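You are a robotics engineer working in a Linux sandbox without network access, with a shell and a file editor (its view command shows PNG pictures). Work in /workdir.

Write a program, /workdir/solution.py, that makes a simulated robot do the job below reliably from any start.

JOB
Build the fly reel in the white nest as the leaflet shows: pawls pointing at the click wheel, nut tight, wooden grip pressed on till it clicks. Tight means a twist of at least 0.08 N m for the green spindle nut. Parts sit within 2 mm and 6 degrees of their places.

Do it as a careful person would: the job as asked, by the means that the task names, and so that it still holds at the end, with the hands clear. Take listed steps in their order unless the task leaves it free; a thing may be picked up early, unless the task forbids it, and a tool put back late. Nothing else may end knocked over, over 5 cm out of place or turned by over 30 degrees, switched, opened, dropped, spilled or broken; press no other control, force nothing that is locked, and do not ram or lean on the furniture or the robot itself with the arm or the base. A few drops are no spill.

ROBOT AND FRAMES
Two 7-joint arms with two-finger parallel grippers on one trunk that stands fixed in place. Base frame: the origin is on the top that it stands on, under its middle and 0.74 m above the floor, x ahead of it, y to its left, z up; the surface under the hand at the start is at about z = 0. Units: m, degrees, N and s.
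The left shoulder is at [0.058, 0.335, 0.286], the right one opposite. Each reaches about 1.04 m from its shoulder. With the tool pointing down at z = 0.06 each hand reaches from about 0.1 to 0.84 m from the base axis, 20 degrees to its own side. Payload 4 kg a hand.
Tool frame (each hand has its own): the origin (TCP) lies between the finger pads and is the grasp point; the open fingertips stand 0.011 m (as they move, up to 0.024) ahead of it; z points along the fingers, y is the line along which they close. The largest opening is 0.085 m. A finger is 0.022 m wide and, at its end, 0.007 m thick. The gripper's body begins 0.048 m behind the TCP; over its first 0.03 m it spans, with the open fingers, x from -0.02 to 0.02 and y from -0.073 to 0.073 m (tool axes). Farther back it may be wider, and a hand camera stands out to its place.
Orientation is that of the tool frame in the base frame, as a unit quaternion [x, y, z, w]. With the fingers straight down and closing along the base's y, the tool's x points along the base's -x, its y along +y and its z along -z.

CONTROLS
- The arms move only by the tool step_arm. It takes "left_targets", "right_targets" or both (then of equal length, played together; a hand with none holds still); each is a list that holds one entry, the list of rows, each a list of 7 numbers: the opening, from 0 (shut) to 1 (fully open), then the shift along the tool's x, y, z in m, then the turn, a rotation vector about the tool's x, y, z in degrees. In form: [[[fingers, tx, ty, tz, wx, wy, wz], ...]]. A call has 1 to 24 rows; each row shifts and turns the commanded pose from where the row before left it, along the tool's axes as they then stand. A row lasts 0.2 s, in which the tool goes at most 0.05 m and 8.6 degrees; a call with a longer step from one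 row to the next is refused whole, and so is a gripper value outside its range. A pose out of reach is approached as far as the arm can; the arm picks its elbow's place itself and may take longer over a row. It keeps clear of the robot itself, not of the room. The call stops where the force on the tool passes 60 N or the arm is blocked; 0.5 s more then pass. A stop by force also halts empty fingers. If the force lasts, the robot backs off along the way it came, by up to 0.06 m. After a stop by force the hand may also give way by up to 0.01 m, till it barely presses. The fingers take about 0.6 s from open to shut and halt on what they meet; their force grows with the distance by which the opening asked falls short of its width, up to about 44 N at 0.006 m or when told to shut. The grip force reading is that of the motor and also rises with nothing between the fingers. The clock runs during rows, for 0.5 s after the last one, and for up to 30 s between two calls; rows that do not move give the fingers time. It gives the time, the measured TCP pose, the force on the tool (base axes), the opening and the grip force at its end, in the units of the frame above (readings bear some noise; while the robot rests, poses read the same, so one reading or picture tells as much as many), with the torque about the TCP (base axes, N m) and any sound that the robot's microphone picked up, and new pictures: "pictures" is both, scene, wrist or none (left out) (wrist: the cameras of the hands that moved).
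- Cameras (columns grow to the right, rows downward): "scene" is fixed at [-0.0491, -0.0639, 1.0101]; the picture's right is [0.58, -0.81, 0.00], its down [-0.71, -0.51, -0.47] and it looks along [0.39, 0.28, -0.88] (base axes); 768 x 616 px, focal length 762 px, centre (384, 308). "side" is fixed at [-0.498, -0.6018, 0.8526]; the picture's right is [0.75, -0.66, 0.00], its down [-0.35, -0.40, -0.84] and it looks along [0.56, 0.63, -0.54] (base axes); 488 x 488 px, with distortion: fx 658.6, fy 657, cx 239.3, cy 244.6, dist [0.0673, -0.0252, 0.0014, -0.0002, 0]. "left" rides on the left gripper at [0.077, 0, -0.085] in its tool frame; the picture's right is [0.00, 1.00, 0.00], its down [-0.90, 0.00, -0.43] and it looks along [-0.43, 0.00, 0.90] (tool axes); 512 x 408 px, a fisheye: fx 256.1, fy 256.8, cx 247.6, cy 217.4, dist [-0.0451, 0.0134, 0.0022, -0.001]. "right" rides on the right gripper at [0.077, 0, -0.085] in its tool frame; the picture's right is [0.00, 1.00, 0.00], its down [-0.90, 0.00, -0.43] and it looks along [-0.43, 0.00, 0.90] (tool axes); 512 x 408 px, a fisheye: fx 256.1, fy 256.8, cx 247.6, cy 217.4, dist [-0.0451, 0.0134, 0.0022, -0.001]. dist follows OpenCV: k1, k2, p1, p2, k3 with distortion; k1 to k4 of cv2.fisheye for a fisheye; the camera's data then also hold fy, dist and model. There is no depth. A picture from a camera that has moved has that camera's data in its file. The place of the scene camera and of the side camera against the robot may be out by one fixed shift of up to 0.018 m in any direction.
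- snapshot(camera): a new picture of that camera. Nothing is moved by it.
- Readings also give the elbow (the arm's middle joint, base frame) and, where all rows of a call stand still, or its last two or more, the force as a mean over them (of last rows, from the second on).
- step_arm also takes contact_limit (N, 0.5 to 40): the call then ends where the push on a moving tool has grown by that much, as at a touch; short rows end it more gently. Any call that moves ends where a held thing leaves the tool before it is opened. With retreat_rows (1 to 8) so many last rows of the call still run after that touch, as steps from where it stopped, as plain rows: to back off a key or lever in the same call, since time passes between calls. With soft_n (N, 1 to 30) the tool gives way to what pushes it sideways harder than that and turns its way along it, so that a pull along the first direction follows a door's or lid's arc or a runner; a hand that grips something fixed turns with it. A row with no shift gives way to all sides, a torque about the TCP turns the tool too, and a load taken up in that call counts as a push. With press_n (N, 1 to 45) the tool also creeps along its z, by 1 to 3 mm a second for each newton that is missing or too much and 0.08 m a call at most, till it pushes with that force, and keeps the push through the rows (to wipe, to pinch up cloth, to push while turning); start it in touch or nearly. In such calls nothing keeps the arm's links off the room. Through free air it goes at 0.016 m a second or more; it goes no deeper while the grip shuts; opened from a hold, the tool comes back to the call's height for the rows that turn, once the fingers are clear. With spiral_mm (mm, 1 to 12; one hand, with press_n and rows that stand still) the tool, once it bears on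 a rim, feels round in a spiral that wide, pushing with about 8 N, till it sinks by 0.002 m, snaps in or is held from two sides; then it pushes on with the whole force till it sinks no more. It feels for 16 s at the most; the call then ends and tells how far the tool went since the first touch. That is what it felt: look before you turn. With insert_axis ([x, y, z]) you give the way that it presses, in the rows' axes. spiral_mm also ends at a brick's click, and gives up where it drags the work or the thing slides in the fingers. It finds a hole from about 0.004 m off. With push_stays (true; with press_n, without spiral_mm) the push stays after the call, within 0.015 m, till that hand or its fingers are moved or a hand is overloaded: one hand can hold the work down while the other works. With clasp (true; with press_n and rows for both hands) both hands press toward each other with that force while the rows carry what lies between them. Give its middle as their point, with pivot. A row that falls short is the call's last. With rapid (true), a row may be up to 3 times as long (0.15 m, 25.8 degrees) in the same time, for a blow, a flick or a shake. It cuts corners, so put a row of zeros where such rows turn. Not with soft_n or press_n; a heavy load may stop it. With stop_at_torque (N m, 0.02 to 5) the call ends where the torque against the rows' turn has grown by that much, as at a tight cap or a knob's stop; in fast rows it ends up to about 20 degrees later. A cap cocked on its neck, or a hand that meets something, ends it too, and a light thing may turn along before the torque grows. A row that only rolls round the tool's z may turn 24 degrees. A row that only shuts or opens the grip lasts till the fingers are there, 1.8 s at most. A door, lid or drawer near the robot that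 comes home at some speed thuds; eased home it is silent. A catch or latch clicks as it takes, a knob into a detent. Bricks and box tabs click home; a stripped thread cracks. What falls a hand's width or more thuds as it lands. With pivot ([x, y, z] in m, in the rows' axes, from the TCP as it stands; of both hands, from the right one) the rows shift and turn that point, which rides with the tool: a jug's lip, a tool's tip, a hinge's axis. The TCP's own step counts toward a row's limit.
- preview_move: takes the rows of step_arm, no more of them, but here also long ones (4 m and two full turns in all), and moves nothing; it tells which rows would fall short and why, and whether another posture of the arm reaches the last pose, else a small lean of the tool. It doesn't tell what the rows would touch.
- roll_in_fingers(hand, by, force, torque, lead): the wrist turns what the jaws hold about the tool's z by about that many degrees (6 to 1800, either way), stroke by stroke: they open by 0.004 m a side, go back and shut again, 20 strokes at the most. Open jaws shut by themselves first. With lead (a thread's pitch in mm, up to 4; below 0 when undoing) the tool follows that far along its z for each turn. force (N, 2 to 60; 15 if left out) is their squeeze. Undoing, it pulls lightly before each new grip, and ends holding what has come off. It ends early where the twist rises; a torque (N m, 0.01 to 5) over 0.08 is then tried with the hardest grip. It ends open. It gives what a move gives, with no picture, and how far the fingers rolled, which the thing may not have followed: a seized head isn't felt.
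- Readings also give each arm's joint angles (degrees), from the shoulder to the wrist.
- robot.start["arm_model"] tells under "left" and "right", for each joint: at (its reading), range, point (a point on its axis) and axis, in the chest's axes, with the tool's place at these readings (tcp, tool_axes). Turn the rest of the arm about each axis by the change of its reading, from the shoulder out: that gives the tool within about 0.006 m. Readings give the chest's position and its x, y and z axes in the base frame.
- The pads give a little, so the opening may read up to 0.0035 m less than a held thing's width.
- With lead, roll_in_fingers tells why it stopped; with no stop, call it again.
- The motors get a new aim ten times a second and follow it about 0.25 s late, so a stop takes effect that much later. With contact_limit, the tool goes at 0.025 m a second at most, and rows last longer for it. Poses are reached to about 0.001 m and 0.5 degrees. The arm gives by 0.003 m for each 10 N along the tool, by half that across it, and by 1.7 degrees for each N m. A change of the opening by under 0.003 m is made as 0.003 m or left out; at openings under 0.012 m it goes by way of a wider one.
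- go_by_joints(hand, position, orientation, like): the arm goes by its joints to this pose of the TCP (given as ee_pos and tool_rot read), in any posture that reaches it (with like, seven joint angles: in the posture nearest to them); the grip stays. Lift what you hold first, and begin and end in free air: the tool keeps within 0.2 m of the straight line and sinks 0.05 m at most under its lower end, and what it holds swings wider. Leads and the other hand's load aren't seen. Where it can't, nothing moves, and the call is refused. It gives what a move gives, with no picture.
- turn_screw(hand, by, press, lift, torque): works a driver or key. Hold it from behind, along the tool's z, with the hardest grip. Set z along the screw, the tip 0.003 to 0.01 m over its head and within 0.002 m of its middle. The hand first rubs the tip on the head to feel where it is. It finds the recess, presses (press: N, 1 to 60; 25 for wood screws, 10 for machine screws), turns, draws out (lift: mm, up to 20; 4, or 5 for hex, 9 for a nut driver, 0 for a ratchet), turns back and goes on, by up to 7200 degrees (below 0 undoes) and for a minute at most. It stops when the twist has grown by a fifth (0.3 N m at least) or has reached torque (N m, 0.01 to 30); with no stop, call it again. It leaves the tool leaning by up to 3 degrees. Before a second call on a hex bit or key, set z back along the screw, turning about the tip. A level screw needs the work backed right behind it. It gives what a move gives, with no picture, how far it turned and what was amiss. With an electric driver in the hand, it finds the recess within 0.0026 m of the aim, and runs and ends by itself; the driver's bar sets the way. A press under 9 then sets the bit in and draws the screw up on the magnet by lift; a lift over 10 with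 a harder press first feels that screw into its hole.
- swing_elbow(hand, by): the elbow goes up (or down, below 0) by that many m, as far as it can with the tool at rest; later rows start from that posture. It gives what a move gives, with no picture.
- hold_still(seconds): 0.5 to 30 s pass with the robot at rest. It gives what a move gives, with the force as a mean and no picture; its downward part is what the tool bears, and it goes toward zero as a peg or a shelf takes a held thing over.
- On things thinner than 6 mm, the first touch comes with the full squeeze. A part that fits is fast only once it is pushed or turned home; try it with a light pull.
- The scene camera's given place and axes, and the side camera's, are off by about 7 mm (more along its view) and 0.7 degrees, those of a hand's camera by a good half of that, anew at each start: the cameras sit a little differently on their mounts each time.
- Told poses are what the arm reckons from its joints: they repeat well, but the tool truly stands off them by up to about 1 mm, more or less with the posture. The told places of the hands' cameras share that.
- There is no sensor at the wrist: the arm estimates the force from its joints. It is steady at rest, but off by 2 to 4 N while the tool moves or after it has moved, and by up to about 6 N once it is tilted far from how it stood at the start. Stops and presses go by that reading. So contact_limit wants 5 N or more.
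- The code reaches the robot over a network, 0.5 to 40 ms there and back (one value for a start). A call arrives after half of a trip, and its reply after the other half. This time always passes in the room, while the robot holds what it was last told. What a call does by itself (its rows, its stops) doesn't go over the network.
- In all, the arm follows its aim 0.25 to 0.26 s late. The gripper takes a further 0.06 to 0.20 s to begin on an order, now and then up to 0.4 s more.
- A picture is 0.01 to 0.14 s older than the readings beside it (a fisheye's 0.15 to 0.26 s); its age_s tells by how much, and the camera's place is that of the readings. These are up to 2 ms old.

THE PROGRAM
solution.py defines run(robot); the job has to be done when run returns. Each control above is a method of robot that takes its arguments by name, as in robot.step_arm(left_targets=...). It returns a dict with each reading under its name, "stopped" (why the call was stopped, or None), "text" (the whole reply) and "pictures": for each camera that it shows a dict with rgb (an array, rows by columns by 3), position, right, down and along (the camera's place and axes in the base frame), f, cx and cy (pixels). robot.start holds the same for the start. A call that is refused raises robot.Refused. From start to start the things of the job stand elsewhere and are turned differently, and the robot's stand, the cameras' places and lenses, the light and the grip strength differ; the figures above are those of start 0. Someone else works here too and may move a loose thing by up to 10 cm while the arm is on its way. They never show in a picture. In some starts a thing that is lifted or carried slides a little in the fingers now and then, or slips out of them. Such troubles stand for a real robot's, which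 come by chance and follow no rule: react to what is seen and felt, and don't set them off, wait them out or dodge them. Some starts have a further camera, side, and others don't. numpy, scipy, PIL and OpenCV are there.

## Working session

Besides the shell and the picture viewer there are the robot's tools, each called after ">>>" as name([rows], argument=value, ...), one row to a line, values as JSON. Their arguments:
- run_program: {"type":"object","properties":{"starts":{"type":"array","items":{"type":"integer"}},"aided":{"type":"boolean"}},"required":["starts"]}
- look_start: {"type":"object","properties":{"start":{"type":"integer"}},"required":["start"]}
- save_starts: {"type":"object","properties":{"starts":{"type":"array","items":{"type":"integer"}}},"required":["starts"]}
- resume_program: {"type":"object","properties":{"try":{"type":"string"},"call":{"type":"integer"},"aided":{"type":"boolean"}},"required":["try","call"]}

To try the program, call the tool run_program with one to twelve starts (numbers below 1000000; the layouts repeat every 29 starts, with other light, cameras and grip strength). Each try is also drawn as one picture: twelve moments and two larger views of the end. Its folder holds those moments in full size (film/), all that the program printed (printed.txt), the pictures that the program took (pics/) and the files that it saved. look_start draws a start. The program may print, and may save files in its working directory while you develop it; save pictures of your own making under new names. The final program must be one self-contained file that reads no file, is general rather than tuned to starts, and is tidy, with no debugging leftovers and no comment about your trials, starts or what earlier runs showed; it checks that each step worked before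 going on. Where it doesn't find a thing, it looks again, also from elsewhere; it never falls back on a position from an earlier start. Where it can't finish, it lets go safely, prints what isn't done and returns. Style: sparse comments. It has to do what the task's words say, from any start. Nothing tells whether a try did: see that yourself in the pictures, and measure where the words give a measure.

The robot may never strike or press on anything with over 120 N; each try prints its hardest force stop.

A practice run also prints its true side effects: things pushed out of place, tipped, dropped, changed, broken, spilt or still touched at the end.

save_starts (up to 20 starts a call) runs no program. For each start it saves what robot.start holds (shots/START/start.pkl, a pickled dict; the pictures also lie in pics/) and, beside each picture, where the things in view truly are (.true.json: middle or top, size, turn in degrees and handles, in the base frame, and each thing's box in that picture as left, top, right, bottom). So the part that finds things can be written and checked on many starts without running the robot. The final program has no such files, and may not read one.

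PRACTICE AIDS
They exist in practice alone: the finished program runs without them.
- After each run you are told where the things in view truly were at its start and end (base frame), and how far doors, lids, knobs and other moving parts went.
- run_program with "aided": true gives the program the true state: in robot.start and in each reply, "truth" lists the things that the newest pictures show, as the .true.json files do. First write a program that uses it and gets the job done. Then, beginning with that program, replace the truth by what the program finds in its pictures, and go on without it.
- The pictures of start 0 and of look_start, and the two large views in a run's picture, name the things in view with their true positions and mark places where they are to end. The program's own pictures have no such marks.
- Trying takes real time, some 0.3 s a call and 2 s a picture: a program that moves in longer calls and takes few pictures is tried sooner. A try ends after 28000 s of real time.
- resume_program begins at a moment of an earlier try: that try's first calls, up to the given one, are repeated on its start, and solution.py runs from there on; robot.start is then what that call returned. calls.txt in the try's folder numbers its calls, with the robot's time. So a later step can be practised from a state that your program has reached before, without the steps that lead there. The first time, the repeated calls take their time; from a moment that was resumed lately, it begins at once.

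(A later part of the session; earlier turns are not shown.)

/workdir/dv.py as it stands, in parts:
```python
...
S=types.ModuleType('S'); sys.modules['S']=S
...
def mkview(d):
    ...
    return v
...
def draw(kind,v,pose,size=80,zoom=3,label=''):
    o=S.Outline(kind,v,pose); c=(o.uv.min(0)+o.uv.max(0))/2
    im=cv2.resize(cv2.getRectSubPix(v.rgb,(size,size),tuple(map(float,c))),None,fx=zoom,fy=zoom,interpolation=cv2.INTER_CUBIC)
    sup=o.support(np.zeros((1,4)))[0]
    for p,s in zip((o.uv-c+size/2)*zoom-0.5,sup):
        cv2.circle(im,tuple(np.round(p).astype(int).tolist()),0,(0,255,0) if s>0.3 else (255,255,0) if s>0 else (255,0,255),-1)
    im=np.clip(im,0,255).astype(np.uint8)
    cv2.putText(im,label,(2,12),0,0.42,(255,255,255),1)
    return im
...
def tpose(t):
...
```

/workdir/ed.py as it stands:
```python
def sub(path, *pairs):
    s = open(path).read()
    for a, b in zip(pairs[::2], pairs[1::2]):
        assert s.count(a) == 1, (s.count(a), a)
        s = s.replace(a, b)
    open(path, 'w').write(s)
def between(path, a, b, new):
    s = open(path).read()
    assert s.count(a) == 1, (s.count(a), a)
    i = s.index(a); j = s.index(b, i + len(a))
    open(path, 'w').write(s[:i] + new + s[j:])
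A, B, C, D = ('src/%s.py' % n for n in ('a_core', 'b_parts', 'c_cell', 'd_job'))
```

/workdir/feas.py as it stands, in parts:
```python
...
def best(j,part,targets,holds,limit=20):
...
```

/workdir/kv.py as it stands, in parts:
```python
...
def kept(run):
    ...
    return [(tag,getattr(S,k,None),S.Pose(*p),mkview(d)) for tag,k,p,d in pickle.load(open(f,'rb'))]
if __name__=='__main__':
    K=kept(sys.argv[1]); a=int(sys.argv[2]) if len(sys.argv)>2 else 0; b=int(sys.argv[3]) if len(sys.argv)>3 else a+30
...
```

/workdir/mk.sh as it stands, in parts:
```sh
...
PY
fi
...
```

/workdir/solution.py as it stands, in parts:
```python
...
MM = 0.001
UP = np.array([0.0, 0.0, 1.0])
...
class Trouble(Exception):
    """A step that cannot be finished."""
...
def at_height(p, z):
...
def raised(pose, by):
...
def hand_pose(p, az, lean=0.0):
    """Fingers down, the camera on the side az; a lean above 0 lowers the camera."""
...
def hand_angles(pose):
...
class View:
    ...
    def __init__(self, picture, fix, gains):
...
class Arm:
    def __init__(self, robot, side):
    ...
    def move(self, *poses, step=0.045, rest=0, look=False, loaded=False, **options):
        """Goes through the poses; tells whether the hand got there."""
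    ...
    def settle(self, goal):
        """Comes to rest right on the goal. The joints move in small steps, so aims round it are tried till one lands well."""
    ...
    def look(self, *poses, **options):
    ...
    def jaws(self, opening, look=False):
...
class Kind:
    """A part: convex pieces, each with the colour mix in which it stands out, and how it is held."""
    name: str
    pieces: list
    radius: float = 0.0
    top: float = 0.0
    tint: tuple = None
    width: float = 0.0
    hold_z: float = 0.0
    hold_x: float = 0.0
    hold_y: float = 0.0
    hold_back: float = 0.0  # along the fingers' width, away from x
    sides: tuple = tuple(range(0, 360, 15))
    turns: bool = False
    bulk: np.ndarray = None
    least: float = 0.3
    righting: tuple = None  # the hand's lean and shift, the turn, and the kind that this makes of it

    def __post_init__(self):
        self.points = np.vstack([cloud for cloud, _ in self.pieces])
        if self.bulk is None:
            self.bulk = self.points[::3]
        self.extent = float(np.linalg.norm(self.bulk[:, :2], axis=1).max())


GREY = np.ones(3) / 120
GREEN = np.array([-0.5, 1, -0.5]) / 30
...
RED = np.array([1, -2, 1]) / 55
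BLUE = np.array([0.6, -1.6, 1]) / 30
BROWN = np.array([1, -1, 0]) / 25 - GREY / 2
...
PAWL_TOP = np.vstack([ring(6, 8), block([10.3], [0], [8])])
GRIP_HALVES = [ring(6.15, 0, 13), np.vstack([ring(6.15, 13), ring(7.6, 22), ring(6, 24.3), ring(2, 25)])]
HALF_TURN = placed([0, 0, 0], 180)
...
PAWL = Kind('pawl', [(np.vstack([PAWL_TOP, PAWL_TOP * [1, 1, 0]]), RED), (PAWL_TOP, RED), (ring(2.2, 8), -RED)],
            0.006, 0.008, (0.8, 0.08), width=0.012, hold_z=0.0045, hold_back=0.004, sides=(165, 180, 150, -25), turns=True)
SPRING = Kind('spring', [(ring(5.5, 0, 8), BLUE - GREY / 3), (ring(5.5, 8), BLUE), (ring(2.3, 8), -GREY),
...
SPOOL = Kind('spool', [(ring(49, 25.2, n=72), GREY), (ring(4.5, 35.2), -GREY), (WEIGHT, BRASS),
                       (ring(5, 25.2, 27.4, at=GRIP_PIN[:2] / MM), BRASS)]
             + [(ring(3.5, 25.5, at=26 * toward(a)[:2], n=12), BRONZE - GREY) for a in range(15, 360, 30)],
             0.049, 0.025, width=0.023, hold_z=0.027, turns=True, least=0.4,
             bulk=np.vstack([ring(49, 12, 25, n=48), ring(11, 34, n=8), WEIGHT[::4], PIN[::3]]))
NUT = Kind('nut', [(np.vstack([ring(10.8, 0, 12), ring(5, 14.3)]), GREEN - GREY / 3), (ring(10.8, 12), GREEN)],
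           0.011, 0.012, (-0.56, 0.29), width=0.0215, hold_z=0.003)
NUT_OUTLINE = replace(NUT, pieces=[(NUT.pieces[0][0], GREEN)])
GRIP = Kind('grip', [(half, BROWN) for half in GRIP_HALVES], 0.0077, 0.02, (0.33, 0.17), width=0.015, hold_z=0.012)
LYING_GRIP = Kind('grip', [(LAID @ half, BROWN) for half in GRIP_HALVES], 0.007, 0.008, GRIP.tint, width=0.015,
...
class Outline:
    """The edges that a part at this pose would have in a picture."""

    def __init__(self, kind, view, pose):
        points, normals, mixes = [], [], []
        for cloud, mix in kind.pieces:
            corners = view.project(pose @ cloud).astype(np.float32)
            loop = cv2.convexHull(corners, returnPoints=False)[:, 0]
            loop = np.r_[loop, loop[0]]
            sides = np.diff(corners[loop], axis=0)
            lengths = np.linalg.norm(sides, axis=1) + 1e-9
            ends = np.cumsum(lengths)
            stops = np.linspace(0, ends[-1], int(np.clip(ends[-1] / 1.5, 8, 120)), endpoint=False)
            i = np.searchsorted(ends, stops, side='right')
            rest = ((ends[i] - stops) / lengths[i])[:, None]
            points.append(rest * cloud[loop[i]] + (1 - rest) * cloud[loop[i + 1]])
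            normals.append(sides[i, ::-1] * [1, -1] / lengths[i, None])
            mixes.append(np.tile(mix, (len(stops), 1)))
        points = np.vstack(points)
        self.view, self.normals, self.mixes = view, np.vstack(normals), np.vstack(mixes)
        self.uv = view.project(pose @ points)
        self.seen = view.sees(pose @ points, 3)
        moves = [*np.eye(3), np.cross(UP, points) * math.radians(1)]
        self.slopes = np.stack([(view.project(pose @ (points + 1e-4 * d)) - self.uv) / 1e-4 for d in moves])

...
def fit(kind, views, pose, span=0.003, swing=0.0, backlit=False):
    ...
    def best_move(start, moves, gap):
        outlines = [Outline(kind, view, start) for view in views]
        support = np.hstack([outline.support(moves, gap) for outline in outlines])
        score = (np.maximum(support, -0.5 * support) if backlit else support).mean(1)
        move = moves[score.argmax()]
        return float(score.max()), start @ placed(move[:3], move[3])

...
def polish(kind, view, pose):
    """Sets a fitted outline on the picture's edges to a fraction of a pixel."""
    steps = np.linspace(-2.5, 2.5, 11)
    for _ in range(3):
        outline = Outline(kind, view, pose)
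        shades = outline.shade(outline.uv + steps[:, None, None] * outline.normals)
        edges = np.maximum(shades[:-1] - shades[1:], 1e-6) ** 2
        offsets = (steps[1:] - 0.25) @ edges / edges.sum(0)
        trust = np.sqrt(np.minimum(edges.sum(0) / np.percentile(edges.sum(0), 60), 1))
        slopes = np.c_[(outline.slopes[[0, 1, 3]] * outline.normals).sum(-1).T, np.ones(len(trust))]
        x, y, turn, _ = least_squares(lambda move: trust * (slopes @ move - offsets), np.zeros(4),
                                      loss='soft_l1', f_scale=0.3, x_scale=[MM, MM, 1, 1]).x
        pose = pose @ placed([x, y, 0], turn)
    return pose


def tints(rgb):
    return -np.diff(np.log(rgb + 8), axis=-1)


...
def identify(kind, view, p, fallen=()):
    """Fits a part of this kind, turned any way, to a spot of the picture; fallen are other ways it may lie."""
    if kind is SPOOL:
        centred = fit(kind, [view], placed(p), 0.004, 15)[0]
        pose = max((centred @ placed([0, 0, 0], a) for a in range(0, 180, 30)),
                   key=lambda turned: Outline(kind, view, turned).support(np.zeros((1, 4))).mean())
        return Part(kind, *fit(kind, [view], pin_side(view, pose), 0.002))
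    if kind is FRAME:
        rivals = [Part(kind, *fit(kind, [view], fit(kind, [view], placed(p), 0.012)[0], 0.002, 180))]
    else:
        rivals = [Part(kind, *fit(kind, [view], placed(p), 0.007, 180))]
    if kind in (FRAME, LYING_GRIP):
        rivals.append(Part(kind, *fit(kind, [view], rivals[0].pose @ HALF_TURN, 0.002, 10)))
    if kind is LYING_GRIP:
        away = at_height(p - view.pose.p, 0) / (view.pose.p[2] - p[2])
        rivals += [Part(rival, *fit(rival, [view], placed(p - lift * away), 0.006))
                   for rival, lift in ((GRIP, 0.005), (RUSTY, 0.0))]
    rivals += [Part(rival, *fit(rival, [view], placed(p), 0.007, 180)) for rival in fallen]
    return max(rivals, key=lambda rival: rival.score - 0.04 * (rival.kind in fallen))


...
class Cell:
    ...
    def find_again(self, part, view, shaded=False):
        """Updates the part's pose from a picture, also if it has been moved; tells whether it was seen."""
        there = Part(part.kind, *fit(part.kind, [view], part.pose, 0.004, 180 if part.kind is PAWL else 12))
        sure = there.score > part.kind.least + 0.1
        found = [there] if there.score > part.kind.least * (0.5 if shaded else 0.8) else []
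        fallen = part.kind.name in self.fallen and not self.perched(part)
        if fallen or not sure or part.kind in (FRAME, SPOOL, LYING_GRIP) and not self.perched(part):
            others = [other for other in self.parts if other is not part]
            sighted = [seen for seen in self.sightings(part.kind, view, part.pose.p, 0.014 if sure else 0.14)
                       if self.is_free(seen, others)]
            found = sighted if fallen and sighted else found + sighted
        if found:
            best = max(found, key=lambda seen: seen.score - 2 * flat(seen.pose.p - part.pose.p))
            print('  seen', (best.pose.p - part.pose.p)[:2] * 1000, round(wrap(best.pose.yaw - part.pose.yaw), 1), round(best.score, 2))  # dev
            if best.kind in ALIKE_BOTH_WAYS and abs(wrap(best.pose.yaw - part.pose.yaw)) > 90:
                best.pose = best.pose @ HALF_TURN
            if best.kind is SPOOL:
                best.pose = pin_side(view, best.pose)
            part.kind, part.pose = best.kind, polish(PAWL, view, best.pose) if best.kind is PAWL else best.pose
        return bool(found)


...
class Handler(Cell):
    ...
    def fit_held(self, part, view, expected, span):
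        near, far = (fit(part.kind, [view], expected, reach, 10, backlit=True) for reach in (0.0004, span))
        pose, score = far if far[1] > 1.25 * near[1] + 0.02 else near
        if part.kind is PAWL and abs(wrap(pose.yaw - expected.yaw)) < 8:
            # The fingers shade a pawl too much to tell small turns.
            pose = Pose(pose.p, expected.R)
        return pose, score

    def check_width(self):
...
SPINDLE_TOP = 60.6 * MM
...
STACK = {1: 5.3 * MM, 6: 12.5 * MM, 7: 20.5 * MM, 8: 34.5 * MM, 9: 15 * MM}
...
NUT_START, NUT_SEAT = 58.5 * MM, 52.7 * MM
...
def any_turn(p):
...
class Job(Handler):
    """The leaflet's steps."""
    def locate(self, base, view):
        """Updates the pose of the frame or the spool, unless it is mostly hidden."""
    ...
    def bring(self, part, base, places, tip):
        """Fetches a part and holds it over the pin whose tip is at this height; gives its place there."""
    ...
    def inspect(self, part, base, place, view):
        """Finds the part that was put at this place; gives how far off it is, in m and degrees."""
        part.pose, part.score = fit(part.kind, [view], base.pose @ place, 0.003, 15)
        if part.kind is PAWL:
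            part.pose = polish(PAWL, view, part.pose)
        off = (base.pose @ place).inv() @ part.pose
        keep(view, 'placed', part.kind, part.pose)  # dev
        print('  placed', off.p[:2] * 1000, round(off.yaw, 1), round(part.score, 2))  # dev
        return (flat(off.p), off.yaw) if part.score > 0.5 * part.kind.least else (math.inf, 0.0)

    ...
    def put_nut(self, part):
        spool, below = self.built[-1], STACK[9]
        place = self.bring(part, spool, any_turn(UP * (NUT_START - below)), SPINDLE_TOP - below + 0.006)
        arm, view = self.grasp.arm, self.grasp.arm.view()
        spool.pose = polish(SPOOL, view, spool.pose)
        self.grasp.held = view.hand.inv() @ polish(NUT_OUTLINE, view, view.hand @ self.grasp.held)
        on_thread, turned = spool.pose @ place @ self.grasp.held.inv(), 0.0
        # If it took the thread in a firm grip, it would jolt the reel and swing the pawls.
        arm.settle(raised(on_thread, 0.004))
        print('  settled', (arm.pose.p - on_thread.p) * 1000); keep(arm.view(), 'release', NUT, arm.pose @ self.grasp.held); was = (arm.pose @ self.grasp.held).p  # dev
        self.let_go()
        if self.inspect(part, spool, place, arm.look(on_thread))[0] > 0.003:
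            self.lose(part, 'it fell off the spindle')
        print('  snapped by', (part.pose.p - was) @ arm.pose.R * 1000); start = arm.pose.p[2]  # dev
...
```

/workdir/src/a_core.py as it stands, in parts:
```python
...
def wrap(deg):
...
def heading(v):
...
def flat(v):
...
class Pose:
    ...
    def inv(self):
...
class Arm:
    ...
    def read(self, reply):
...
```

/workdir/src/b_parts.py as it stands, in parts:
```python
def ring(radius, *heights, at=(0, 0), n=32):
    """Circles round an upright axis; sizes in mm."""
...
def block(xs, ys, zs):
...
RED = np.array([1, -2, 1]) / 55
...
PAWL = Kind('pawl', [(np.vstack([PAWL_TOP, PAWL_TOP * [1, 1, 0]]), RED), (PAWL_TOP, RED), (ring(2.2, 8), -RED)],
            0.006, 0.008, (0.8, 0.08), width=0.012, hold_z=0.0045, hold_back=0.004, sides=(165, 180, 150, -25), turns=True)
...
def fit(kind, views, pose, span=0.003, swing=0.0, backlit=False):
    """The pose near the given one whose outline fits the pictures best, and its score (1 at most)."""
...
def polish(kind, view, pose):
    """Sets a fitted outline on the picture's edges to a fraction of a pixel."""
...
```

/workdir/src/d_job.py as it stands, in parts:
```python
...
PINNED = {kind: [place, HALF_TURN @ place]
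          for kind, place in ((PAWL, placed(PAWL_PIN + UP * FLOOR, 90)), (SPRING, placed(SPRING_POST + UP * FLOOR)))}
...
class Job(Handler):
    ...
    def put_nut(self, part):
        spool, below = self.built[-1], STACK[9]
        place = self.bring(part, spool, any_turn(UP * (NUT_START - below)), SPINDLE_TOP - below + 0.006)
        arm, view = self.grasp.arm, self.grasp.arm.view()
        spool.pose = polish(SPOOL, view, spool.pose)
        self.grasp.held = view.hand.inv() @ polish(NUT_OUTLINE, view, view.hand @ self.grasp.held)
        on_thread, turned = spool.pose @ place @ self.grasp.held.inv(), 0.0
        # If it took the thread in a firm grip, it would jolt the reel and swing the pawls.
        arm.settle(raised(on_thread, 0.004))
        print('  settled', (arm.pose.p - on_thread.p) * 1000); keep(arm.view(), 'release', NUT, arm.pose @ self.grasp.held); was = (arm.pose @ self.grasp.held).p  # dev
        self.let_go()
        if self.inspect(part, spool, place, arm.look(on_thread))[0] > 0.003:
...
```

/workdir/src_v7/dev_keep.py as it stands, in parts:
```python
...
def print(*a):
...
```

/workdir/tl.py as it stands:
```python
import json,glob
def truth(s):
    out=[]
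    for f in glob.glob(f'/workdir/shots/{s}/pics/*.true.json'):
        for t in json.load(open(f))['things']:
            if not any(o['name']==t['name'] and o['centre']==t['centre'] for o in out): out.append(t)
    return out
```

View /workdir/v/a.png

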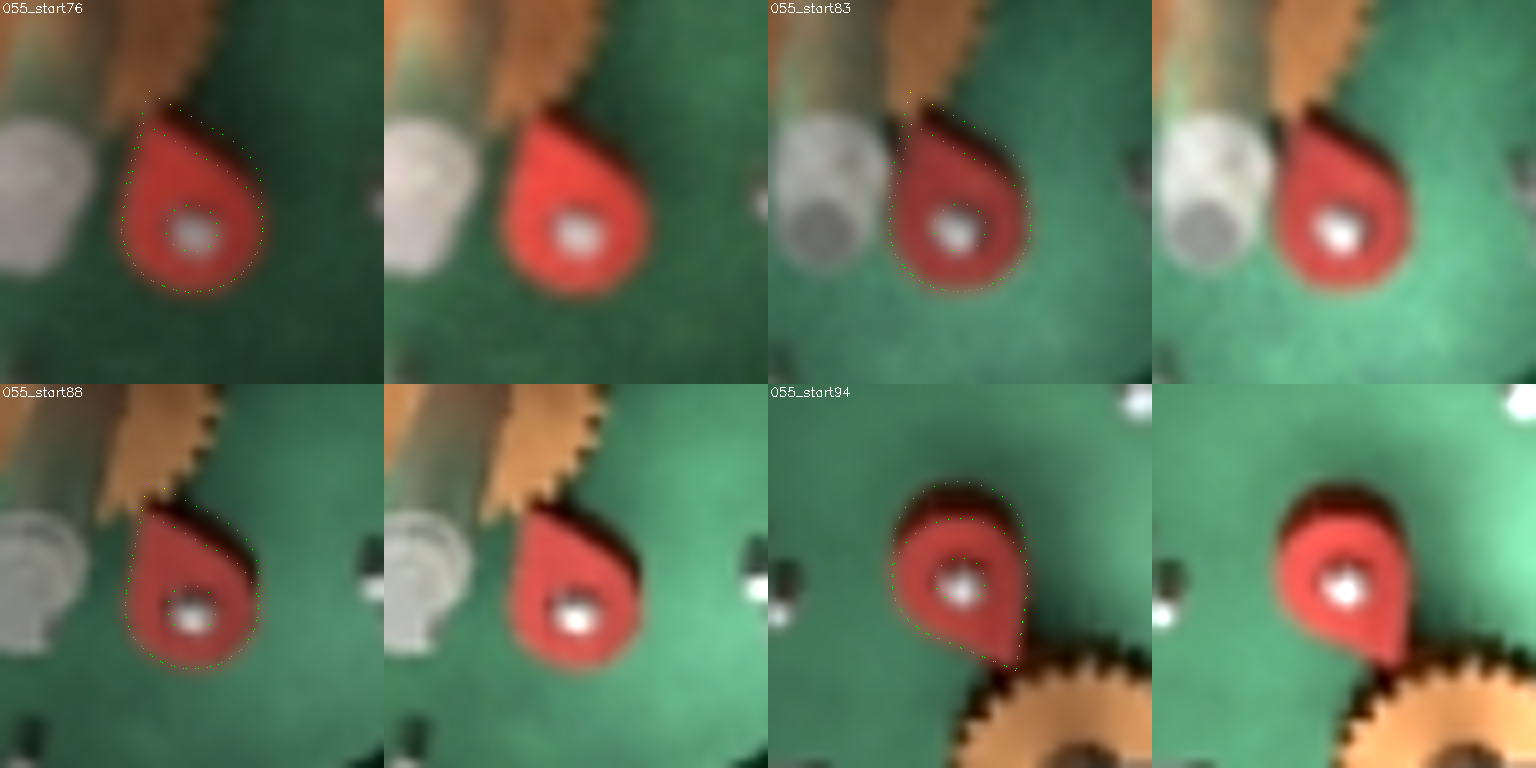

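```bash
cd /workdir && cat > t.py <<'E'
from kv import *
exec(compile(open('src/d_job.py').read(),'d','exec'),S.__dict__)
D=pickle.load(open('/tmp/pawl.pkl','rb'))
C=[]
for run,i,fp,v,F,P,nt,nk,pt,pk in D:
    if nt!='placed': continue
    fp=S.Pose(*fp); w=mkview(v)
    for t in P:
        tp=tpose(t); pl=min(S.PINNED[S.PAWL],key=lambda pl:S.flat((fp@pl).p-tp.p))
        pose,sc=S.fit(S.PAWL,[w],fp@pl,0.003,15)
        if sc>0.65: C.append((nk,v,(pose.p,pose.R),tp.yaw))
pickle.dump(C,open('/tmp/pawlC.pkl','wb'))
E
python3 t.py; cat > t2.py <<'E'
from kv import *
C=[(nk,mkview(v),S.Pose(*p),y) for nk,v,p,y in pickle.load(open('/tmp/pawlC.pkl','rb'))]
def test(name,pieces):
    k=S.replace(S.PAWL,pieces=pieces); e=[]
    for nk,v,p,y in C:
        q=S.polish(k,v,p); e.append((S.wrap(2*(q.yaw-y))/2,S.heading(p.inv()@v.pose.p),nk=='PAWL'))
    e=np.array(e); a=e[e[:,2]>0]; f=a[np.abs(a[:,1])<90]; b=a[np.abs(a[:,1])>=90]
    X=np.c_[np.sin(np.radians(e[:,1])),np.ones(len(e))]; c=np.linalg.lstsq(X,e[:,0],rcond=None)[0]
    print(f'{name:28s} all {e[:,0].mean():.2f}±{e[:,0].std():.2f} sin {c[0]:.2f} res {(e[:,0]-X@c).std():.2f} | back {b[:,0].mean():.2f}±{b[:,0].std():.2f} front {f[:,0].mean():.2f}±{f[:,0].std():.2f} max {np.abs(a[:,0]).max():.1f}',flush=True)
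top=lambda tip=10.3,r=6:np.vstack([S.ring(r,8),S.block([tip],[0],[8])])
A=np.array
if __name__=='__main__':
  test('now',S.PAWL.pieces)
  test('no hole',S.PAWL.pieces[:2])
  test('top RED',[(top(),S.RED)])
  test('top R-G',[(top(),A([1,-1,0])/55)])
  test('top R-1.5G',[(top(),A([1,-1.5,0])/55)])
  test('top R-1.4G+.4B',[(top(),A([1,-1.4,0.4])/55)])
  test('top R-1.6G+B',[(top(),A([1,-1.6,1])/55)])
  test('top R-2G+2B',[(top(),A([1,-2,1.8])/55)])
  for tip in (9.7,11): test(f'top RED {tip}',[(top(tip),S.RED)])
E
python3 t2.py
```

```text
now                          all -0.00±2.21 sin -2.20 res 1.45 | back 0.27±0.96 front 2.44±1.52 max 5.0
no hole                      all 0.00±2.16 sin -2.20 res 1.36 | back 0.25±0.90 front 1.94±1.50 max 4.7
top RED                      all 0.00±1.62 sin -0.29 res 1.60 | back -0.27±1.31 front -0.87±1.04 max 4.0
top R-G                      all 0.03±1.57 sin -0.44 res 1.53 | back -0.13±1.24 front -0.55±0.93 max 3.7
top R-1.5G                   all 0.06±2.63 sin -0.20 res 2.63 | back -0.92±3.00 front -2.33±1.41 max 8.4
top R-1.4G+.4B               all 0.02±1.57 sin -0.35 res 1.55 | back -0.18±1.27 front -0.71±0.96 max 3.8
top R-1.6G+B                 all 0.05±1.28 sin -0.14 res 1.27 | back 0.01±0.87 front -0.60±1.29 max 3.2
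top R-2G+2B                  all 0.06±1.26 sin 0.06 res 1.26 | back 0.05±0.77 front -0.76±1.49 max 3.8
top RED 9.7                  all -0.46±1.95 sin -1.23 res 1.71 | back -1.28±1.88 front -0.86±1.99 max 6.2
top RED 11                   all 0.14±1.77 sin 0.69 res 1.70 | back -0.14±1.09 front -1.61±1.02 max 3.4
```

```bash
cd /workdir && cat > t.py <<'E'
from t2 import *
import itertools
L=list(itertools.product((10.3,10.6),((1,-1.3,0.6),(1,-1.3,1.0),(1,-1.6,1.3),(1,-1,0.6),(1,-2,1.5),(1,-0.7,0.2))))
for tip,m in L[int(sys.argv[1])::2]: test(f'{tip} {m}',[(top(tip),A(m)/55)])
E
python3 t.py 0 > /tmp/f1 & python3 t.py 1; wait; cat /tmp/f1
```

```text
10.3 (1, -1.3, 1.0)          all 0.07±1.10 sin 0.07 res 1.10 | back 0.08±0.74 front -0.70±1.41 max 3.7
10.3 (1, -1, 0.6)            all 0.07±1.03 sin 0.03 res 1.03 | back 0.09±0.76 front -0.64±1.34 max 3.5
10.3 (1, -0.7, 0.2)          all 0.06±0.97 sin -0.03 res 0.97 | back 0.08±0.78 front -0.56±1.27 max 3.2
10.6 (1, -1.3, 1.0)          all 0.04±0.92 sin 0.17 res 0.91 | back 0.08±0.68 front -0.56±1.26 max 3.0
10.6 (1, -1, 0.6)            all 0.03±0.86 sin 0.16 res 0.85 | back 0.08±0.69 front -0.53±1.20 max 2.9
10.6 (1, -0.7, 0.2)          all 0.02±0.85 sin 0.13 res 0.84 | back 0.08±0.71 front -0.49±1.15 max 2.7
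10.3 (1, -1.3, 0.6)          all 0.04±1.27 sin -0.19 res 1.27 | back -0.00±0.92 front -0.54±1.21 max 2.9
10.3 (1, -1.6, 1.3)          all 0.07±1.19 sin 0.04 res 1.19 | back 0.07±0.75 front -0.71±1.43 max 3.7
10.3 (1, -2, 1.5)            all 0.04±1.32 sin -0.11 res 1.31 | back 0.00±0.85 front -0.67±1.39 max 3.6
10.6 (1, -1.3, 0.6)          all 0.06±1.20 sin 0.07 res 1.20 | back 0.03±0.82 front -0.53±1.12 max 2.7
10.6 (1, -1.6, 1.3)          all 0.05±1.04 sin 0.16 res 1.03 | back 0.08±0.68 front -0.59±1.29 max 3.0
10.6 (1, -2, 1.5)            all 0.06±1.24 sin 0.09 res 1.24 | back 0.05±0.76 front -0.60±1.25 max 2.9
```

```bash
cd /workdir && cat > t.py <<'E'
from t2 import *
import itertools
L=list(itertools.product((10.6,10.9),((1,-0.7,0.0),(1,-0.7,0.3),(1,-0.5,0),(1,-0.4,0.2))))
for tip,m in L: test(f'{tip} {m}',[(top(tip),A(m)/55)])
E
cat > t3.py <<'E'
from kv import *
import t2
from t2 import test,top,A
C=[]
for d in sorted(glob.glob('runs/0[4-9]*_start*')):
    if not os.path.exists(d+'/kept.pkl') or d[5:8]<'045': continue
    raw=pickle.load(open(d+'/kept.pkl','rb'))
    for i,(tag,k,p,v) in enumerate(raw[:-2]):
        if tag=='take' and k=='PAWL' and v.get('truth'):
            P=[tpose(t) for t in v['truth'] if t['name']=='red pawl' and t['tilt']<3 and S.flat(tpose(t).p-p[0])<0.003]
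            if P and 'closed' in (raw[i+1][0],raw[i+2][0]): C.append((raw[i+1][0]=='closed',mkview(v),S.Pose(*p),P[0].yaw))
for near in (False,True):
    t2.C[:]=[('PAWL',*c[1:]) for c in C if c[0]==near]; print('near',near,len(t2.C))
    test('now',S.PAWL.pieces)
    for m in ((1,-2,1),(1,-1,0),(1,-1.3,0.6),(1,-1,0.3),(1,-0.7,0.2)): test(f'{m}',[(top(10.6),A(m)/55)])
E
python3 t3.py > /tmp/f1 2>&1 & python3 t.py 1; wait; cat /tmp/f1
```

```text
10.6 (1, -0.7, 0.0)          all 0.03±0.91 sin 0.04 res 0.91 | back 0.05±0.81 front -0.45±1.08 max 2.5
10.6 (1, -0.7, 0.3)          all 0.02±0.86 sin 0.17 res 0.85 | back 0.09±0.69 front -0.51±1.17 max 2.8
10.6 (1, -0.5, 0)            all 0.02±0.87 sin 0.13 res 0.86 | back 0.08±0.71 front -0.46±1.13 max 2.7
10.6 (1, -0.4, 0.2)          all 0.02±0.91 sin 0.26 res 0.89 | back 0.14±0.70 front -0.54±1.21 max 2.9
10.9 (1, -0.7, 0.0)          all 0.01±0.90 sin 0.29 res 0.87 | back 0.01±0.77 front -0.62±1.06 max 2.6
10.9 (1, -0.7, 0.3)          all -0.01±0.90 sin 0.28 res 0.87 | back 0.04±0.66 front -0.51±1.10 max 2.8
10.9 (1, -0.5, 0)            all -0.01±0.90 sin 0.28 res 0.88 | back 0.03±0.69 front -0.51±1.07 max 2.8
10.9 (1, -0.4, 0.2)          all -0.00±0.87 sin 0.29 res 0.84 | back 0.07±0.67 front -0.46±1.15 max 2.9
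near False 98
now                          all 0.40±1.48 sin -2.43 res 1.22 | back 0.27±0.89 front 0.96±2.84 max 4.8
(1, -2, 1)                   all -0.47±1.00 sin 0.28 res 1.00 | back -0.31±0.85 front -1.16±1.31 max 4.1
(1, -1, 0)                   all -0.52±0.99 sin 0.35 res 0.98 | back -0.36±0.82 front -1.23±1.34 max 3.9
(1, -1.3, 0.6)               all -0.19±0.74 sin 0.41 res 0.72 | back -0.09±0.72 front -0.63±0.64 max 2.1
(1, -1, 0.3)                 all -0.21±0.71 sin 0.37 res 0.69 | back -0.12±0.69 front -0.65±0.60 max 2.0
(1, -0.7, 0.2)               all -0.15±0.84 sin 0.68 res 0.80 | back -0.03±0.78 front -0.70±0.85 max 3.0
near True 98
now                          all 0.18±1.47 sin -2.59 res 1.20 | back -0.01±0.94 front 0.87±2.49 max 5.2
(1, -2, 1)                   all 0.06±1.22 sin -1.60 res 1.10 | back -0.16±0.80 front 0.85±1.95 max 4.1
(1, -1, 0)                   all 0.00±1.14 sin -1.51 res 1.03 | back -0.22±0.73 front 0.81±1.81 max 4.0
(1, -1.3, 0.6)               all 0.05±1.52 sin -1.04 res 1.48 | back -0.20±0.86 front 0.97±2.65 max 8.1
(1, -1, 0.3)                 all 0.03±1.44 sin -1.02 res 1.40 | back -0.20±0.82 front 0.90±2.49 max 7.5
(1, -0.7, 0.2)               all -0.02±2.34 sin -1.24 res 2.30 | back -0.31±1.64 front 1.07±3.76 max 11.9
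```

```bash
cd /workdir && cat > t.py <<'E'
from t2 import *
for m in ((1,-0.9,0.3),(1,-0.9,0.4),(1,-1,0.5)): test(f'{m}',[(top(10.6),A(m)/55)])
E
sed -i 's/for m in .*: test/for m in ((1,-0.9,0.3),(1,-0.9,0.4),(1,-1,0.5)): test/; s/for near in (False,True)/for near in (False,)/' t3.py; python3 t3.py > /tmp/f1 2>&1 & python3 t.py 1; wait; cat /tmp/f1
```

```text
(1, -0.9, 0.3)               all 0.04±0.91 sin 0.10 res 0.91 | back 0.06±0.75 front -0.47±1.13 max 2.6
(1, -0.9, 0.4)               all 0.03±0.86 sin 0.13 res 0.85 | back 0.07±0.71 front -0.51±1.16 max 2.8
(1, -1, 0.5)                 all 0.04±0.89 sin 0.13 res 0.88 | back 0.07±0.71 front -0.52±1.17 max 2.8
near False 98
now                          all 0.40±1.48 sin -2.43 res 1.22 | back 0.27±0.89 front 0.96±2.84 max 4.8
(1, -0.9, 0.3)               all -0.17±0.75 sin 0.54 res 0.73 | back -0.07±0.72 front -0.65±0.71 max 2.4
(1, -0.9, 0.4)               all -0.14±0.86 sin 0.70 res 0.83 | back -0.01±0.81 front -0.70±0.86 max 3.1
(1, -1, 0.5)                 all -0.13±0.88 sin 0.71 res 0.85 | back -0.01±0.83 front -0.69±0.87 max 3.1
```

```bash
cd /workdir && cat > t.py <<'E'
from ed import *
sub(B,"NUT_OUTLINE = replace(NUT, pieces=[(NUT.pieces[0][0], GREEN)])\n","",
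"    least: float = 0.3\n","    least: float = 0.3\n    sharp: list = None  # the pieces whose edges tell the pose best\n",
"""           0.011, 0.012, (-0.56, 0.29), width=0.0215, hold_z=0.003)""","""           0.011, 0.012, (-0.56, 0.29), width=0.0215, hold_z=0.003, sharp=[(NUT_BODY, GREEN)])""",
"NUT = Kind('nut', [(np.vstack([ring(10.8, 0, 12), ring(5, 14.3)]), GREEN - GREY / 3)","NUT = Kind('nut', [(NUT_BODY, GREEN - GREY / 3)",
"GRIP_HALVES = [","NUT_BODY = np.vstack([ring(10.8, 0, 12), ring(5, 14.3)])\nGRIP_HALVES = [",
"sides=(165, 180, 150, -25), turns=True)","sides=(165, 180, 150, -25), turns=True,\n            sharp=[(np.vstack([PAWL_TOP, block([10.6], [0], [8])]), LIT_RED)])",
"BLUE = np.array","LIT_RED = np.array([1, -0.9, 0.3]) / 55\nBLUE = np.array",
"""    def __init__(self, kind, view, pose):
        points, normals, mixes = [], [], []
        for cloud, mix in kind.pieces:""","""    def __init__(self, pieces, view, pose):
        points, normals, mixes = [], [], []
        for cloud, mix in pieces:""",
"Outline(kind, view, start)","Outline(kind.pieces, view, start)","outline = Outline(kind, view, pose)","outline = Outline(kind.sharp or kind.pieces, view, pose)",
"Outline(kind, view, turned)","Outline(kind.pieces, view, turned)")
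sub(C,"""            part.kind, part.pose = best.kind, polish(PAWL, view, best.pose) if best.kind is PAWL else best.pose
""","""            if best.kind is PAWL:
                best.pose = unturned(best.pose, part.pose) if shaded else polish(PAWL, view, best.pose)
            part.kind, part.pose = best.kind, best.pose
""")
sub(B,"def tints(rgb):",'''def unturned(pose, expected):
    """The fingers shade a pawl too much to tell small turns."""
    return Pose(pose.p, expected.R) if abs(wrap(pose.yaw - expected.yaw)) < 8 else pose


def tints(rgb):''')
sub(D,"""        if part.kind is PAWL and abs(wrap(pose.yaw - expected.yaw)) < 8:
            # The fingers shade a pawl too much to tell small turns.
            pose = Pose(pose.p, expected.R)
        return pose, score
""","""        return unturned(pose, expected) if part.kind is PAWL else pose, score
""","""        if part.kind is PAWL:
            part.pose = polish(PAWL, view, part.pose)
""","""        if part.kind.sharp:
            part.pose = polish(part.kind, view, part.pose)
""","polish(NUT_OUTLINE,","polish(NUT,")
sub('dv.py',"S.Outline(kind,v,pose)","S.Outline(kind.pieces,v,pose)")
E
python3 t.py; grep -n "find_again" src/*.py; cat > x_nut.py <<'E'

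def put_nut(self, part):
    spool, below = self.built[-1], STACK[9]
    place = self.bring(part, spool, any_turn(UP * (NUT_START - below)), SPINDLE_TOP - below + 0.006)
    arm, grasp = self.grasp.arm, self.grasp
    def tr(view):
        T = view.truth; g = lambda n: [t for t in T if t['name'] == n]
        n, s, f = g('green spindle nut')[0], g('fly reel spool')[0], g('fly reel frame')[0]
        pw = [np.nan, np.nan]
        for t in g('red pawl'): pw[int(t['centre'][1] > f['centre'][1])] = wrap(2 * (t['yaw'] - f['yaw'])) / 2
        return (np.array(n['centre']) * 1000).round().astype(int), (np.array(s['centre']) * 1000).round().astype(int), np.array(pw), n['tilt']
    view = arm.view(); R0 = (spool.pose @ place @ grasp.held.inv()).R; held0 = grasp.held
    for k in range(N_TRIALS):
        method = METHODS[k % len(METHODS)]
        spool.pose = polish(SPOOL, view, spool.pose)
        grasp.held = view.hand.inv() @ polish(NUT, view, view.hand @ grasp.held)
        on = Pose(spool.pose @ place.p - R0 @ grasp.held.p, R0)
        arm.settle(raised(on, method[1] * MM)); a = tr(arm.view())
        if method[0] == 'firm':
            arm.move(Pose(at_height(arm.aim.p, on.p[2]), on.R), step=0.001, rest=1, loaded=True)
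        arm.jaws(NUT.width + 0.006)
        v = arm.look(Pose(at_height(arm.aim.p, on.p[2]), on.R)); b = tr(v)
        moved = polish(SPOOL, v, fit(SPOOL, [v], spool.pose, 0.003, 12)[0]).p - spool.pose.p
        print('trial', method, 'nut-spool', a[0] - a[1], a[3], '->', b[0] - b[1], 'spool', (b[1] - a[1])[:2], 'pawls', b[2] - a[2])
        if abs((b[0] - b[1])[2] - 31) > 3: break
        arm.move(Pose(at_height(spool.pose.p + moved, on.p[2]), on.R)); arm.jaws(0.0)
        az = hand_angles(on)[0]; p = arm.aim.p
        arm.move(hand_pose(p + UP * 0.0005, az + 45), loaded=True)
        arm.move(hand_pose(p + UP * 0.005, az + 45), step=0.001, loaded=True)
        view = arm.look(raised(on, 0.02))
        self.locate(spool, view)
        grasp.held = view.hand.inv() @ fit(NUT, [view], view.hand @ held0, 0.003)[0]
        if tr(view)[1][2] > 42: raise Trouble('still on')
    raise Trouble('end')
Job.put_nut = put_nut
Job.withdraw = lambda self: None
N_TRIALS = 45
METHODS = [('drop', 4), ('firm', 3.5), ('drop', 2.5)]
E
./mk.sh resume 055_start83 17; cat x_nut.py >> solution.py
```

```text
src/c_cell.py:289:    def find_again(self, part, view, shaded=False):
src/d_job.py:146:            seen.append(self.find_again(part, view, near))
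src/d_job.py:249:        if not self.find_again(part, view, not kind):
resume 055_start83 call 324 nut
1737 solution.py
```

>>> resume_program(try="055_start83", call=324, aided=true)

```text
start 83: the program ran to its end; ended at 1730 s after 832 calls; force stops 0; side effects: fly nut is still touched; picture: runs/056_start83/film.png
truly, at the start (base frame, m): fly reel frame middle [0.279, 0.595, 0.031], turned -95.0 degrees; bronze click wheel middle [0.135, 0.272, 0.004], turned 71.0 degrees; red pawl middle [0.111, 0.139, 0.004], turned 175.0 degrees; pawl spring middle [0.248, 0.055, 0.004], turned 159.0 degrees; small spool bearing middle [0.274, 0.423, 0.004], turned 156.0 degrees; red pawl middle [0.127, 0.101, 0.004], turned -142.0 degrees; pawl spring middle [0.015, 0.192, 0.004], turned -38.0 degrees; small spool bearing middle [0.378, 0.425, 0.004], turned 176.0 degrees; brass bearing spacer middle [0.167, 0.545, 0.007], turned -148.0 degrees; fly reel spool middle [0.365, 0.143, 0.02], turned -77.0 degrees; green spindle nut middle [0.188, 0.263, 0.007], turned 177.0 degrees; wooden grip middle [0.191, 0.459, 0.007], turned -66.0 degrees; knurled rotor nut middle [0.306, -0.007, 0.007], turned -90.0 degrees; winged drag nut middle [0.356, -0.058, 0.01], turned -90.0 degrees; bearing retainer middle [0.286, -0.067, 0.005], turned -90.0 degrees; rusty bearing middle [0.236, -0.007, 0.006], turned -90.0 degrees
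truly, at the end (base frame, m): fly reel frame middle [0.276, 0.337, 0.037], turned -89.0 degrees; bronze click wheel middle [0.268, 0.337, 0.015], turned 73.0 degrees; pawl spring middle [0.266, 0.306, 0.014], turned -90.0 degrees; small spool bearing middle [0.268, 0.337, 0.045], turned 97.0 degrees; pawl spring middle [0.272, 0.368, 0.014], turned 92.0 degrees; small spool bearing middle [0.268, 0.337, 0.023], turned 163.0 degrees; brass bearing spacer middle [0.268, 0.337, 0.034], turned 168.0 degrees; fly reel spool middle [0.268, 0.337, 0.041], turned -76.0 degrees; green spindle nut middle [0.269, 0.337, 0.092], turned 28.0 degrees; wooden grip middle [0.191, 0.459, 0.007], turned -66.0 degrees; fly reel leaflet middle [0.542, 0.336, 0.133], turned -90.0 degrees; care kit case middle [0.228, 0.853, 0.012], turned -90.0 degrees; rusty bearing middle [0.236, -0.007, 0.006], turned -90.0 degrees; knurled rotor nut middle [0.306, -0.007, 0.007], turned -90.0 degrees; white oiler middle [0.042, 0.829, 0.04], turned -90.0 degrees; bearing tube middle [0.042, 0.776, 0.029], turned -90.0 degrees
Not done: end. Still to fit: nut, grip
The verdict: 11 seen; frame z 0.037 tilt 0 odd: [('red pawl', np.float64(0.7), 6.0, 0), ('red pawl', np.float64(1.4), 24.0, 0), ('fly reel spool', np.float64(0.1), 13.0, 0), ('green spindle nut', np.float64(26.0), 0, 0), ('wooden grip', np.float64(186.2), 0, 86)]
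```

```bash
cd /workdir && r=$(ls -d runs/* | tail -1); echo $r; grep -E "^trial|Not" $r/log.txt
```

```text
runs/056_start83
trial ('drop', 4) nut-spool [ 0  0 35] 0 -> [-1  0 31] spool [0 0] pawls [0. 0.]
trial ('firm', 3.5) nut-spool [ 1  0 35] 0 -> [ 0 -1 31] spool [0 1] pawls [0. 2.]
trial ('drop', 2.5) nut-spool [ 1  0 34] 0 -> [ 0  0 31] spool [0 0] pawls [0. 0.]
trial ('drop', 4) nut-spool [ 0  0 36] 0 -> [-1 -1 31] spool [1 0] pawls [0. 1.]
trial ('firm', 3.5) nut-spool [ 0  0 34] 0 -> [-1  0 31] spool [0 0] pawls [0. 0.]
trial ('drop', 2.5) nut-spool [-1  0 34] 0 -> [-1  0 31] spool [0 0] pawls [0. 0.]
trial ('drop', 4) nut-spool [ 1  0 35] 0 -> [ 0  0 31] spool [0 0] pawls [0. 0.]
trial ('firm', 3.5) nut-spool [ 0  1 35] 0 -> [ 0  0 31] spool [1 0] pawls [0. 0.]
trial ('drop', 2.5) nut-spool [ 0  0 33] 1 -> [ 0  0 31] spool [0 0] pawls [0. 0.]
trial ('drop', 4) nut-spool [-1  1 35] 0 -> [-1  0 31] spool [0 0] pawls [0. 0.]
trial ('firm', 3.5) nut-spool [ 0  0 34] 0 -> [-1  0 31] spool [0 0] pawls [0. 0.]
trial ('drop', 2.5) nut-spool [-1  0 33] 0 -> [-1  0 31] spool [0 0] pawls [0. 0.]
trial ('drop', 4) nut-spool [ 1  0 35] 0 -> [ 0  0 31] spool [0 0] pawls [-1.  0.]
trial ('firm', 3.5) nut-spool [ 0  0 35] 0 -> [ 0  0 31] spool [0 0] pawls [0. 1.]
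trial ('drop', 2.5) nut-spool [-1  0 33] 1 -> [-1  0 31] spool [0 0] pawls [0. 0.]
trial ('drop', 4) nut-spool [ 0 -1 34] 0 -> [ 0 -1 31] spool [0 0] pawls [0. 0.]
trial ('firm', 3.5) nut-spool [ 0  0 34] 0 -> [ 0 -1 31] spool [0 0] pawls [-1.  0.]
trial ('drop', 2.5) nut-spool [-1 -1 33] 2 -> [ 0  0 31] spool [ 0 -1] pawls [1. 2.]
trial ('drop', 4) nut-spool [ 1  0 36] 0 -> [ 0 -1 31] spool [0 0] pawls [0. 0.]
trial ('firm', 3.5) nut-spool [ 1  0 35] 0 -> [ 0  0 31] spool [0 0] pawls [1. 1.]
trial ('drop', 2.5) nut-spool [ 0  0 33] 0 -> [ 0  0 31] spool [0 0] pawls [0. 0.]
trial ('drop', 4) nut-spool [ 0  1 35] 0 -> [ 0  0 31] spool [0 0] pawls [0. 0.]
trial ('firm', 3.5) nut-spool [ 0  1 35] 0 -> [ 0  0 31] spool [0 0] pawls [0. 0.]
trial ('drop', 2.5) nut-spool [-1  0 34] 0 -> [ 0  0 31] spool [0 0] pawls [-1.  0.]
trial ('drop', 4) nut-spool [ 0  0 35] 0 -> [ 0  0 31] spool [0 0] pawls [0. 0.]
trial ('firm', 3.5) nut-spool [ 0  1 35] 0 -> [ 0  0 31] spool [0 0] pawls [0. 0.]
trial ('drop', 2.5) nut-spool [ 0  0 34] 0 -> [ 0 -1 31] spool [0 0] pawls [0. 0.]
trial ('drop', 4) nut-spool [ 0  1 35] 0 -> [ 0 -1 31] spool [0 1] pawls [0. 0.]
trial ('firm', 3.5) nut-spool [ 1  0 34] 0 -> [ 0  0 31] spool [0 0] pawls [0. 0.]
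trial ('drop', 2.5) nut-spool [ 0 -1 32] 1 -> [ 0 -1 31] spool [0 0] pawls [0. 0.]
trial ('drop', 4) nut-spool [ 0 -1 35] 0 -> [ 0 -1 31] spool [0 0] pawls [0. 0.]
trial ('firm', 3.5) nut-spool [-1 -1 34] 0 -> [ 0 -1 31] spool [0 0] pawls [ 8. -1.]
trial ('drop', 2.5) nut-spool [ 0  0 33] 0 -> [ 0  0 31] spool [0 0] pawls [0. 0.]
trial ('drop', 4) nut-spool [ 0  0 34] 0 -> [ 0  0 31] spool [0 0] pawls [0. 0.]
trial ('firm', 3.5) nut-spool [ 0  1 34] 0 -> [ 0  0 31] spool [0 1] pawls [-1. -1.]
trial ('drop', 2.5) nut-spool [ 0  0 33] 0 -> [ 0  0 31] spool [0 0] pawls [0. 0.]
trial ('drop', 4) nut-spool [ 0 -1 35] 0 -> [ 0 -1 31] spool [0 0] pawls [0. 0.]
trial ('firm', 3.5) nut-spool [ 1  0 34] 0 -> [ 0  0 31] spool [0 0] pawls [-5.  3.]
trial ('drop', 2.5) nut-spool [ 0  0 33] 0 -> [ 0  0 31] spool [0 0] pawls [0. 0.]
trial ('drop', 4) nut-spool [ 0  0 34] 0 -> [ 0 -1 31] spool [0 0] pawls [0. 0.]
trial ('firm', 3.5) nut-spool [ 0 -1 34] 0 -> [ 0 -1 31] spool [0 0] pawls [0. 0.]
trial ('drop', 2.5) nut-spool [ 0  1 34] 0 -> [ 0  0 31] spool [0 1] pawls [0. 0.]
trial ('drop', 4) nut-spool [ 1  0 35] 0 -> [ 0  0 31] spool [0 0] pawls [-1.  0.]
trial ('firm', 3.5) nut-spool [ 1  0 34] 0 -> [ 0  0 31] spool [0 0] pawls [-1.  0.]
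trial ('drop', 2.5) nut-spool [ 0  0 33] 1 -> [ 0  0 31] spool [0 0] pawls [0. 0.]
Not done: end. Still to fit: nut, grip
```

```bash
cd /workdir && python3 - <<'E'
from ed import *
sub(D,"arm.settle(raised(on_thread, 0.004))","arm.settle(raised(on_thread, 0.0032))")
E
sed -n '/state 1 click/,/state 5/p' runs/055_start90/log.txt | cut -c1-220; sed -n '/state 6 spring/,/state 9/p' runs/055_start83/log.txt | cut -c1-220;python3 kv.py 055_start90 5 17
```

```text
== state 6 spring call 132
plan spring right [36. -0.] [15. -0.] [ 0.   0.  28.7] 11 0.1 [ 65.  62. -24.  47.  22.  74. -68.]
  seen [-0.18 -0.61] 0.4 0.7
  seen [-0.4  0.1] -0.2 0.59
  down [-0.03 -0.7   0.6 ] False [ 1.3 -1.   0.4]
  closed 0.0 0.27 [ 2.26 -5.08 -3.  ] -9.6
The spring once more: the fingers did not get it.
== state 7 spring call 139
plan spring right [ 52. -15.] [ 30. -15.] [-1.92  0.   27.52] 11 1.0 [ 81.  49. -25.  92.  28.  45. -82.]
  seen [ 7.93 -8.87] -12.6 0.64
The spring once more: it lay elsewhere.
== state 8 spring call 142
plan spring right [39. -0.] [ 0. -0.] [ 0.   0.  28.7] 11 0.0 [ 88.  37. -23. 101.  41.  42. -85.]
  seen [0.22 0.1 ] 0.2 0.64
  seen [-0.12 -0.02] 0.3 0.63
  down [-0.16 -0.41  0.4 ] False [ 0.2 -0.6  1.1]
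  closed 0.0109 0.43 [ 1.05  0.01 -0.56] -0.9
  carried 0.0109 0.65 [-0.43  0.08 -0.  ] -0.0
  lowered [-0.35 -0.29  2.95] True [-0.2 -0.5  1.3] 
  seen [-0.29 -0.07] 0.0 0.64
The spring once more: it had to be moved first.
== state 9 spring call 154
104
```

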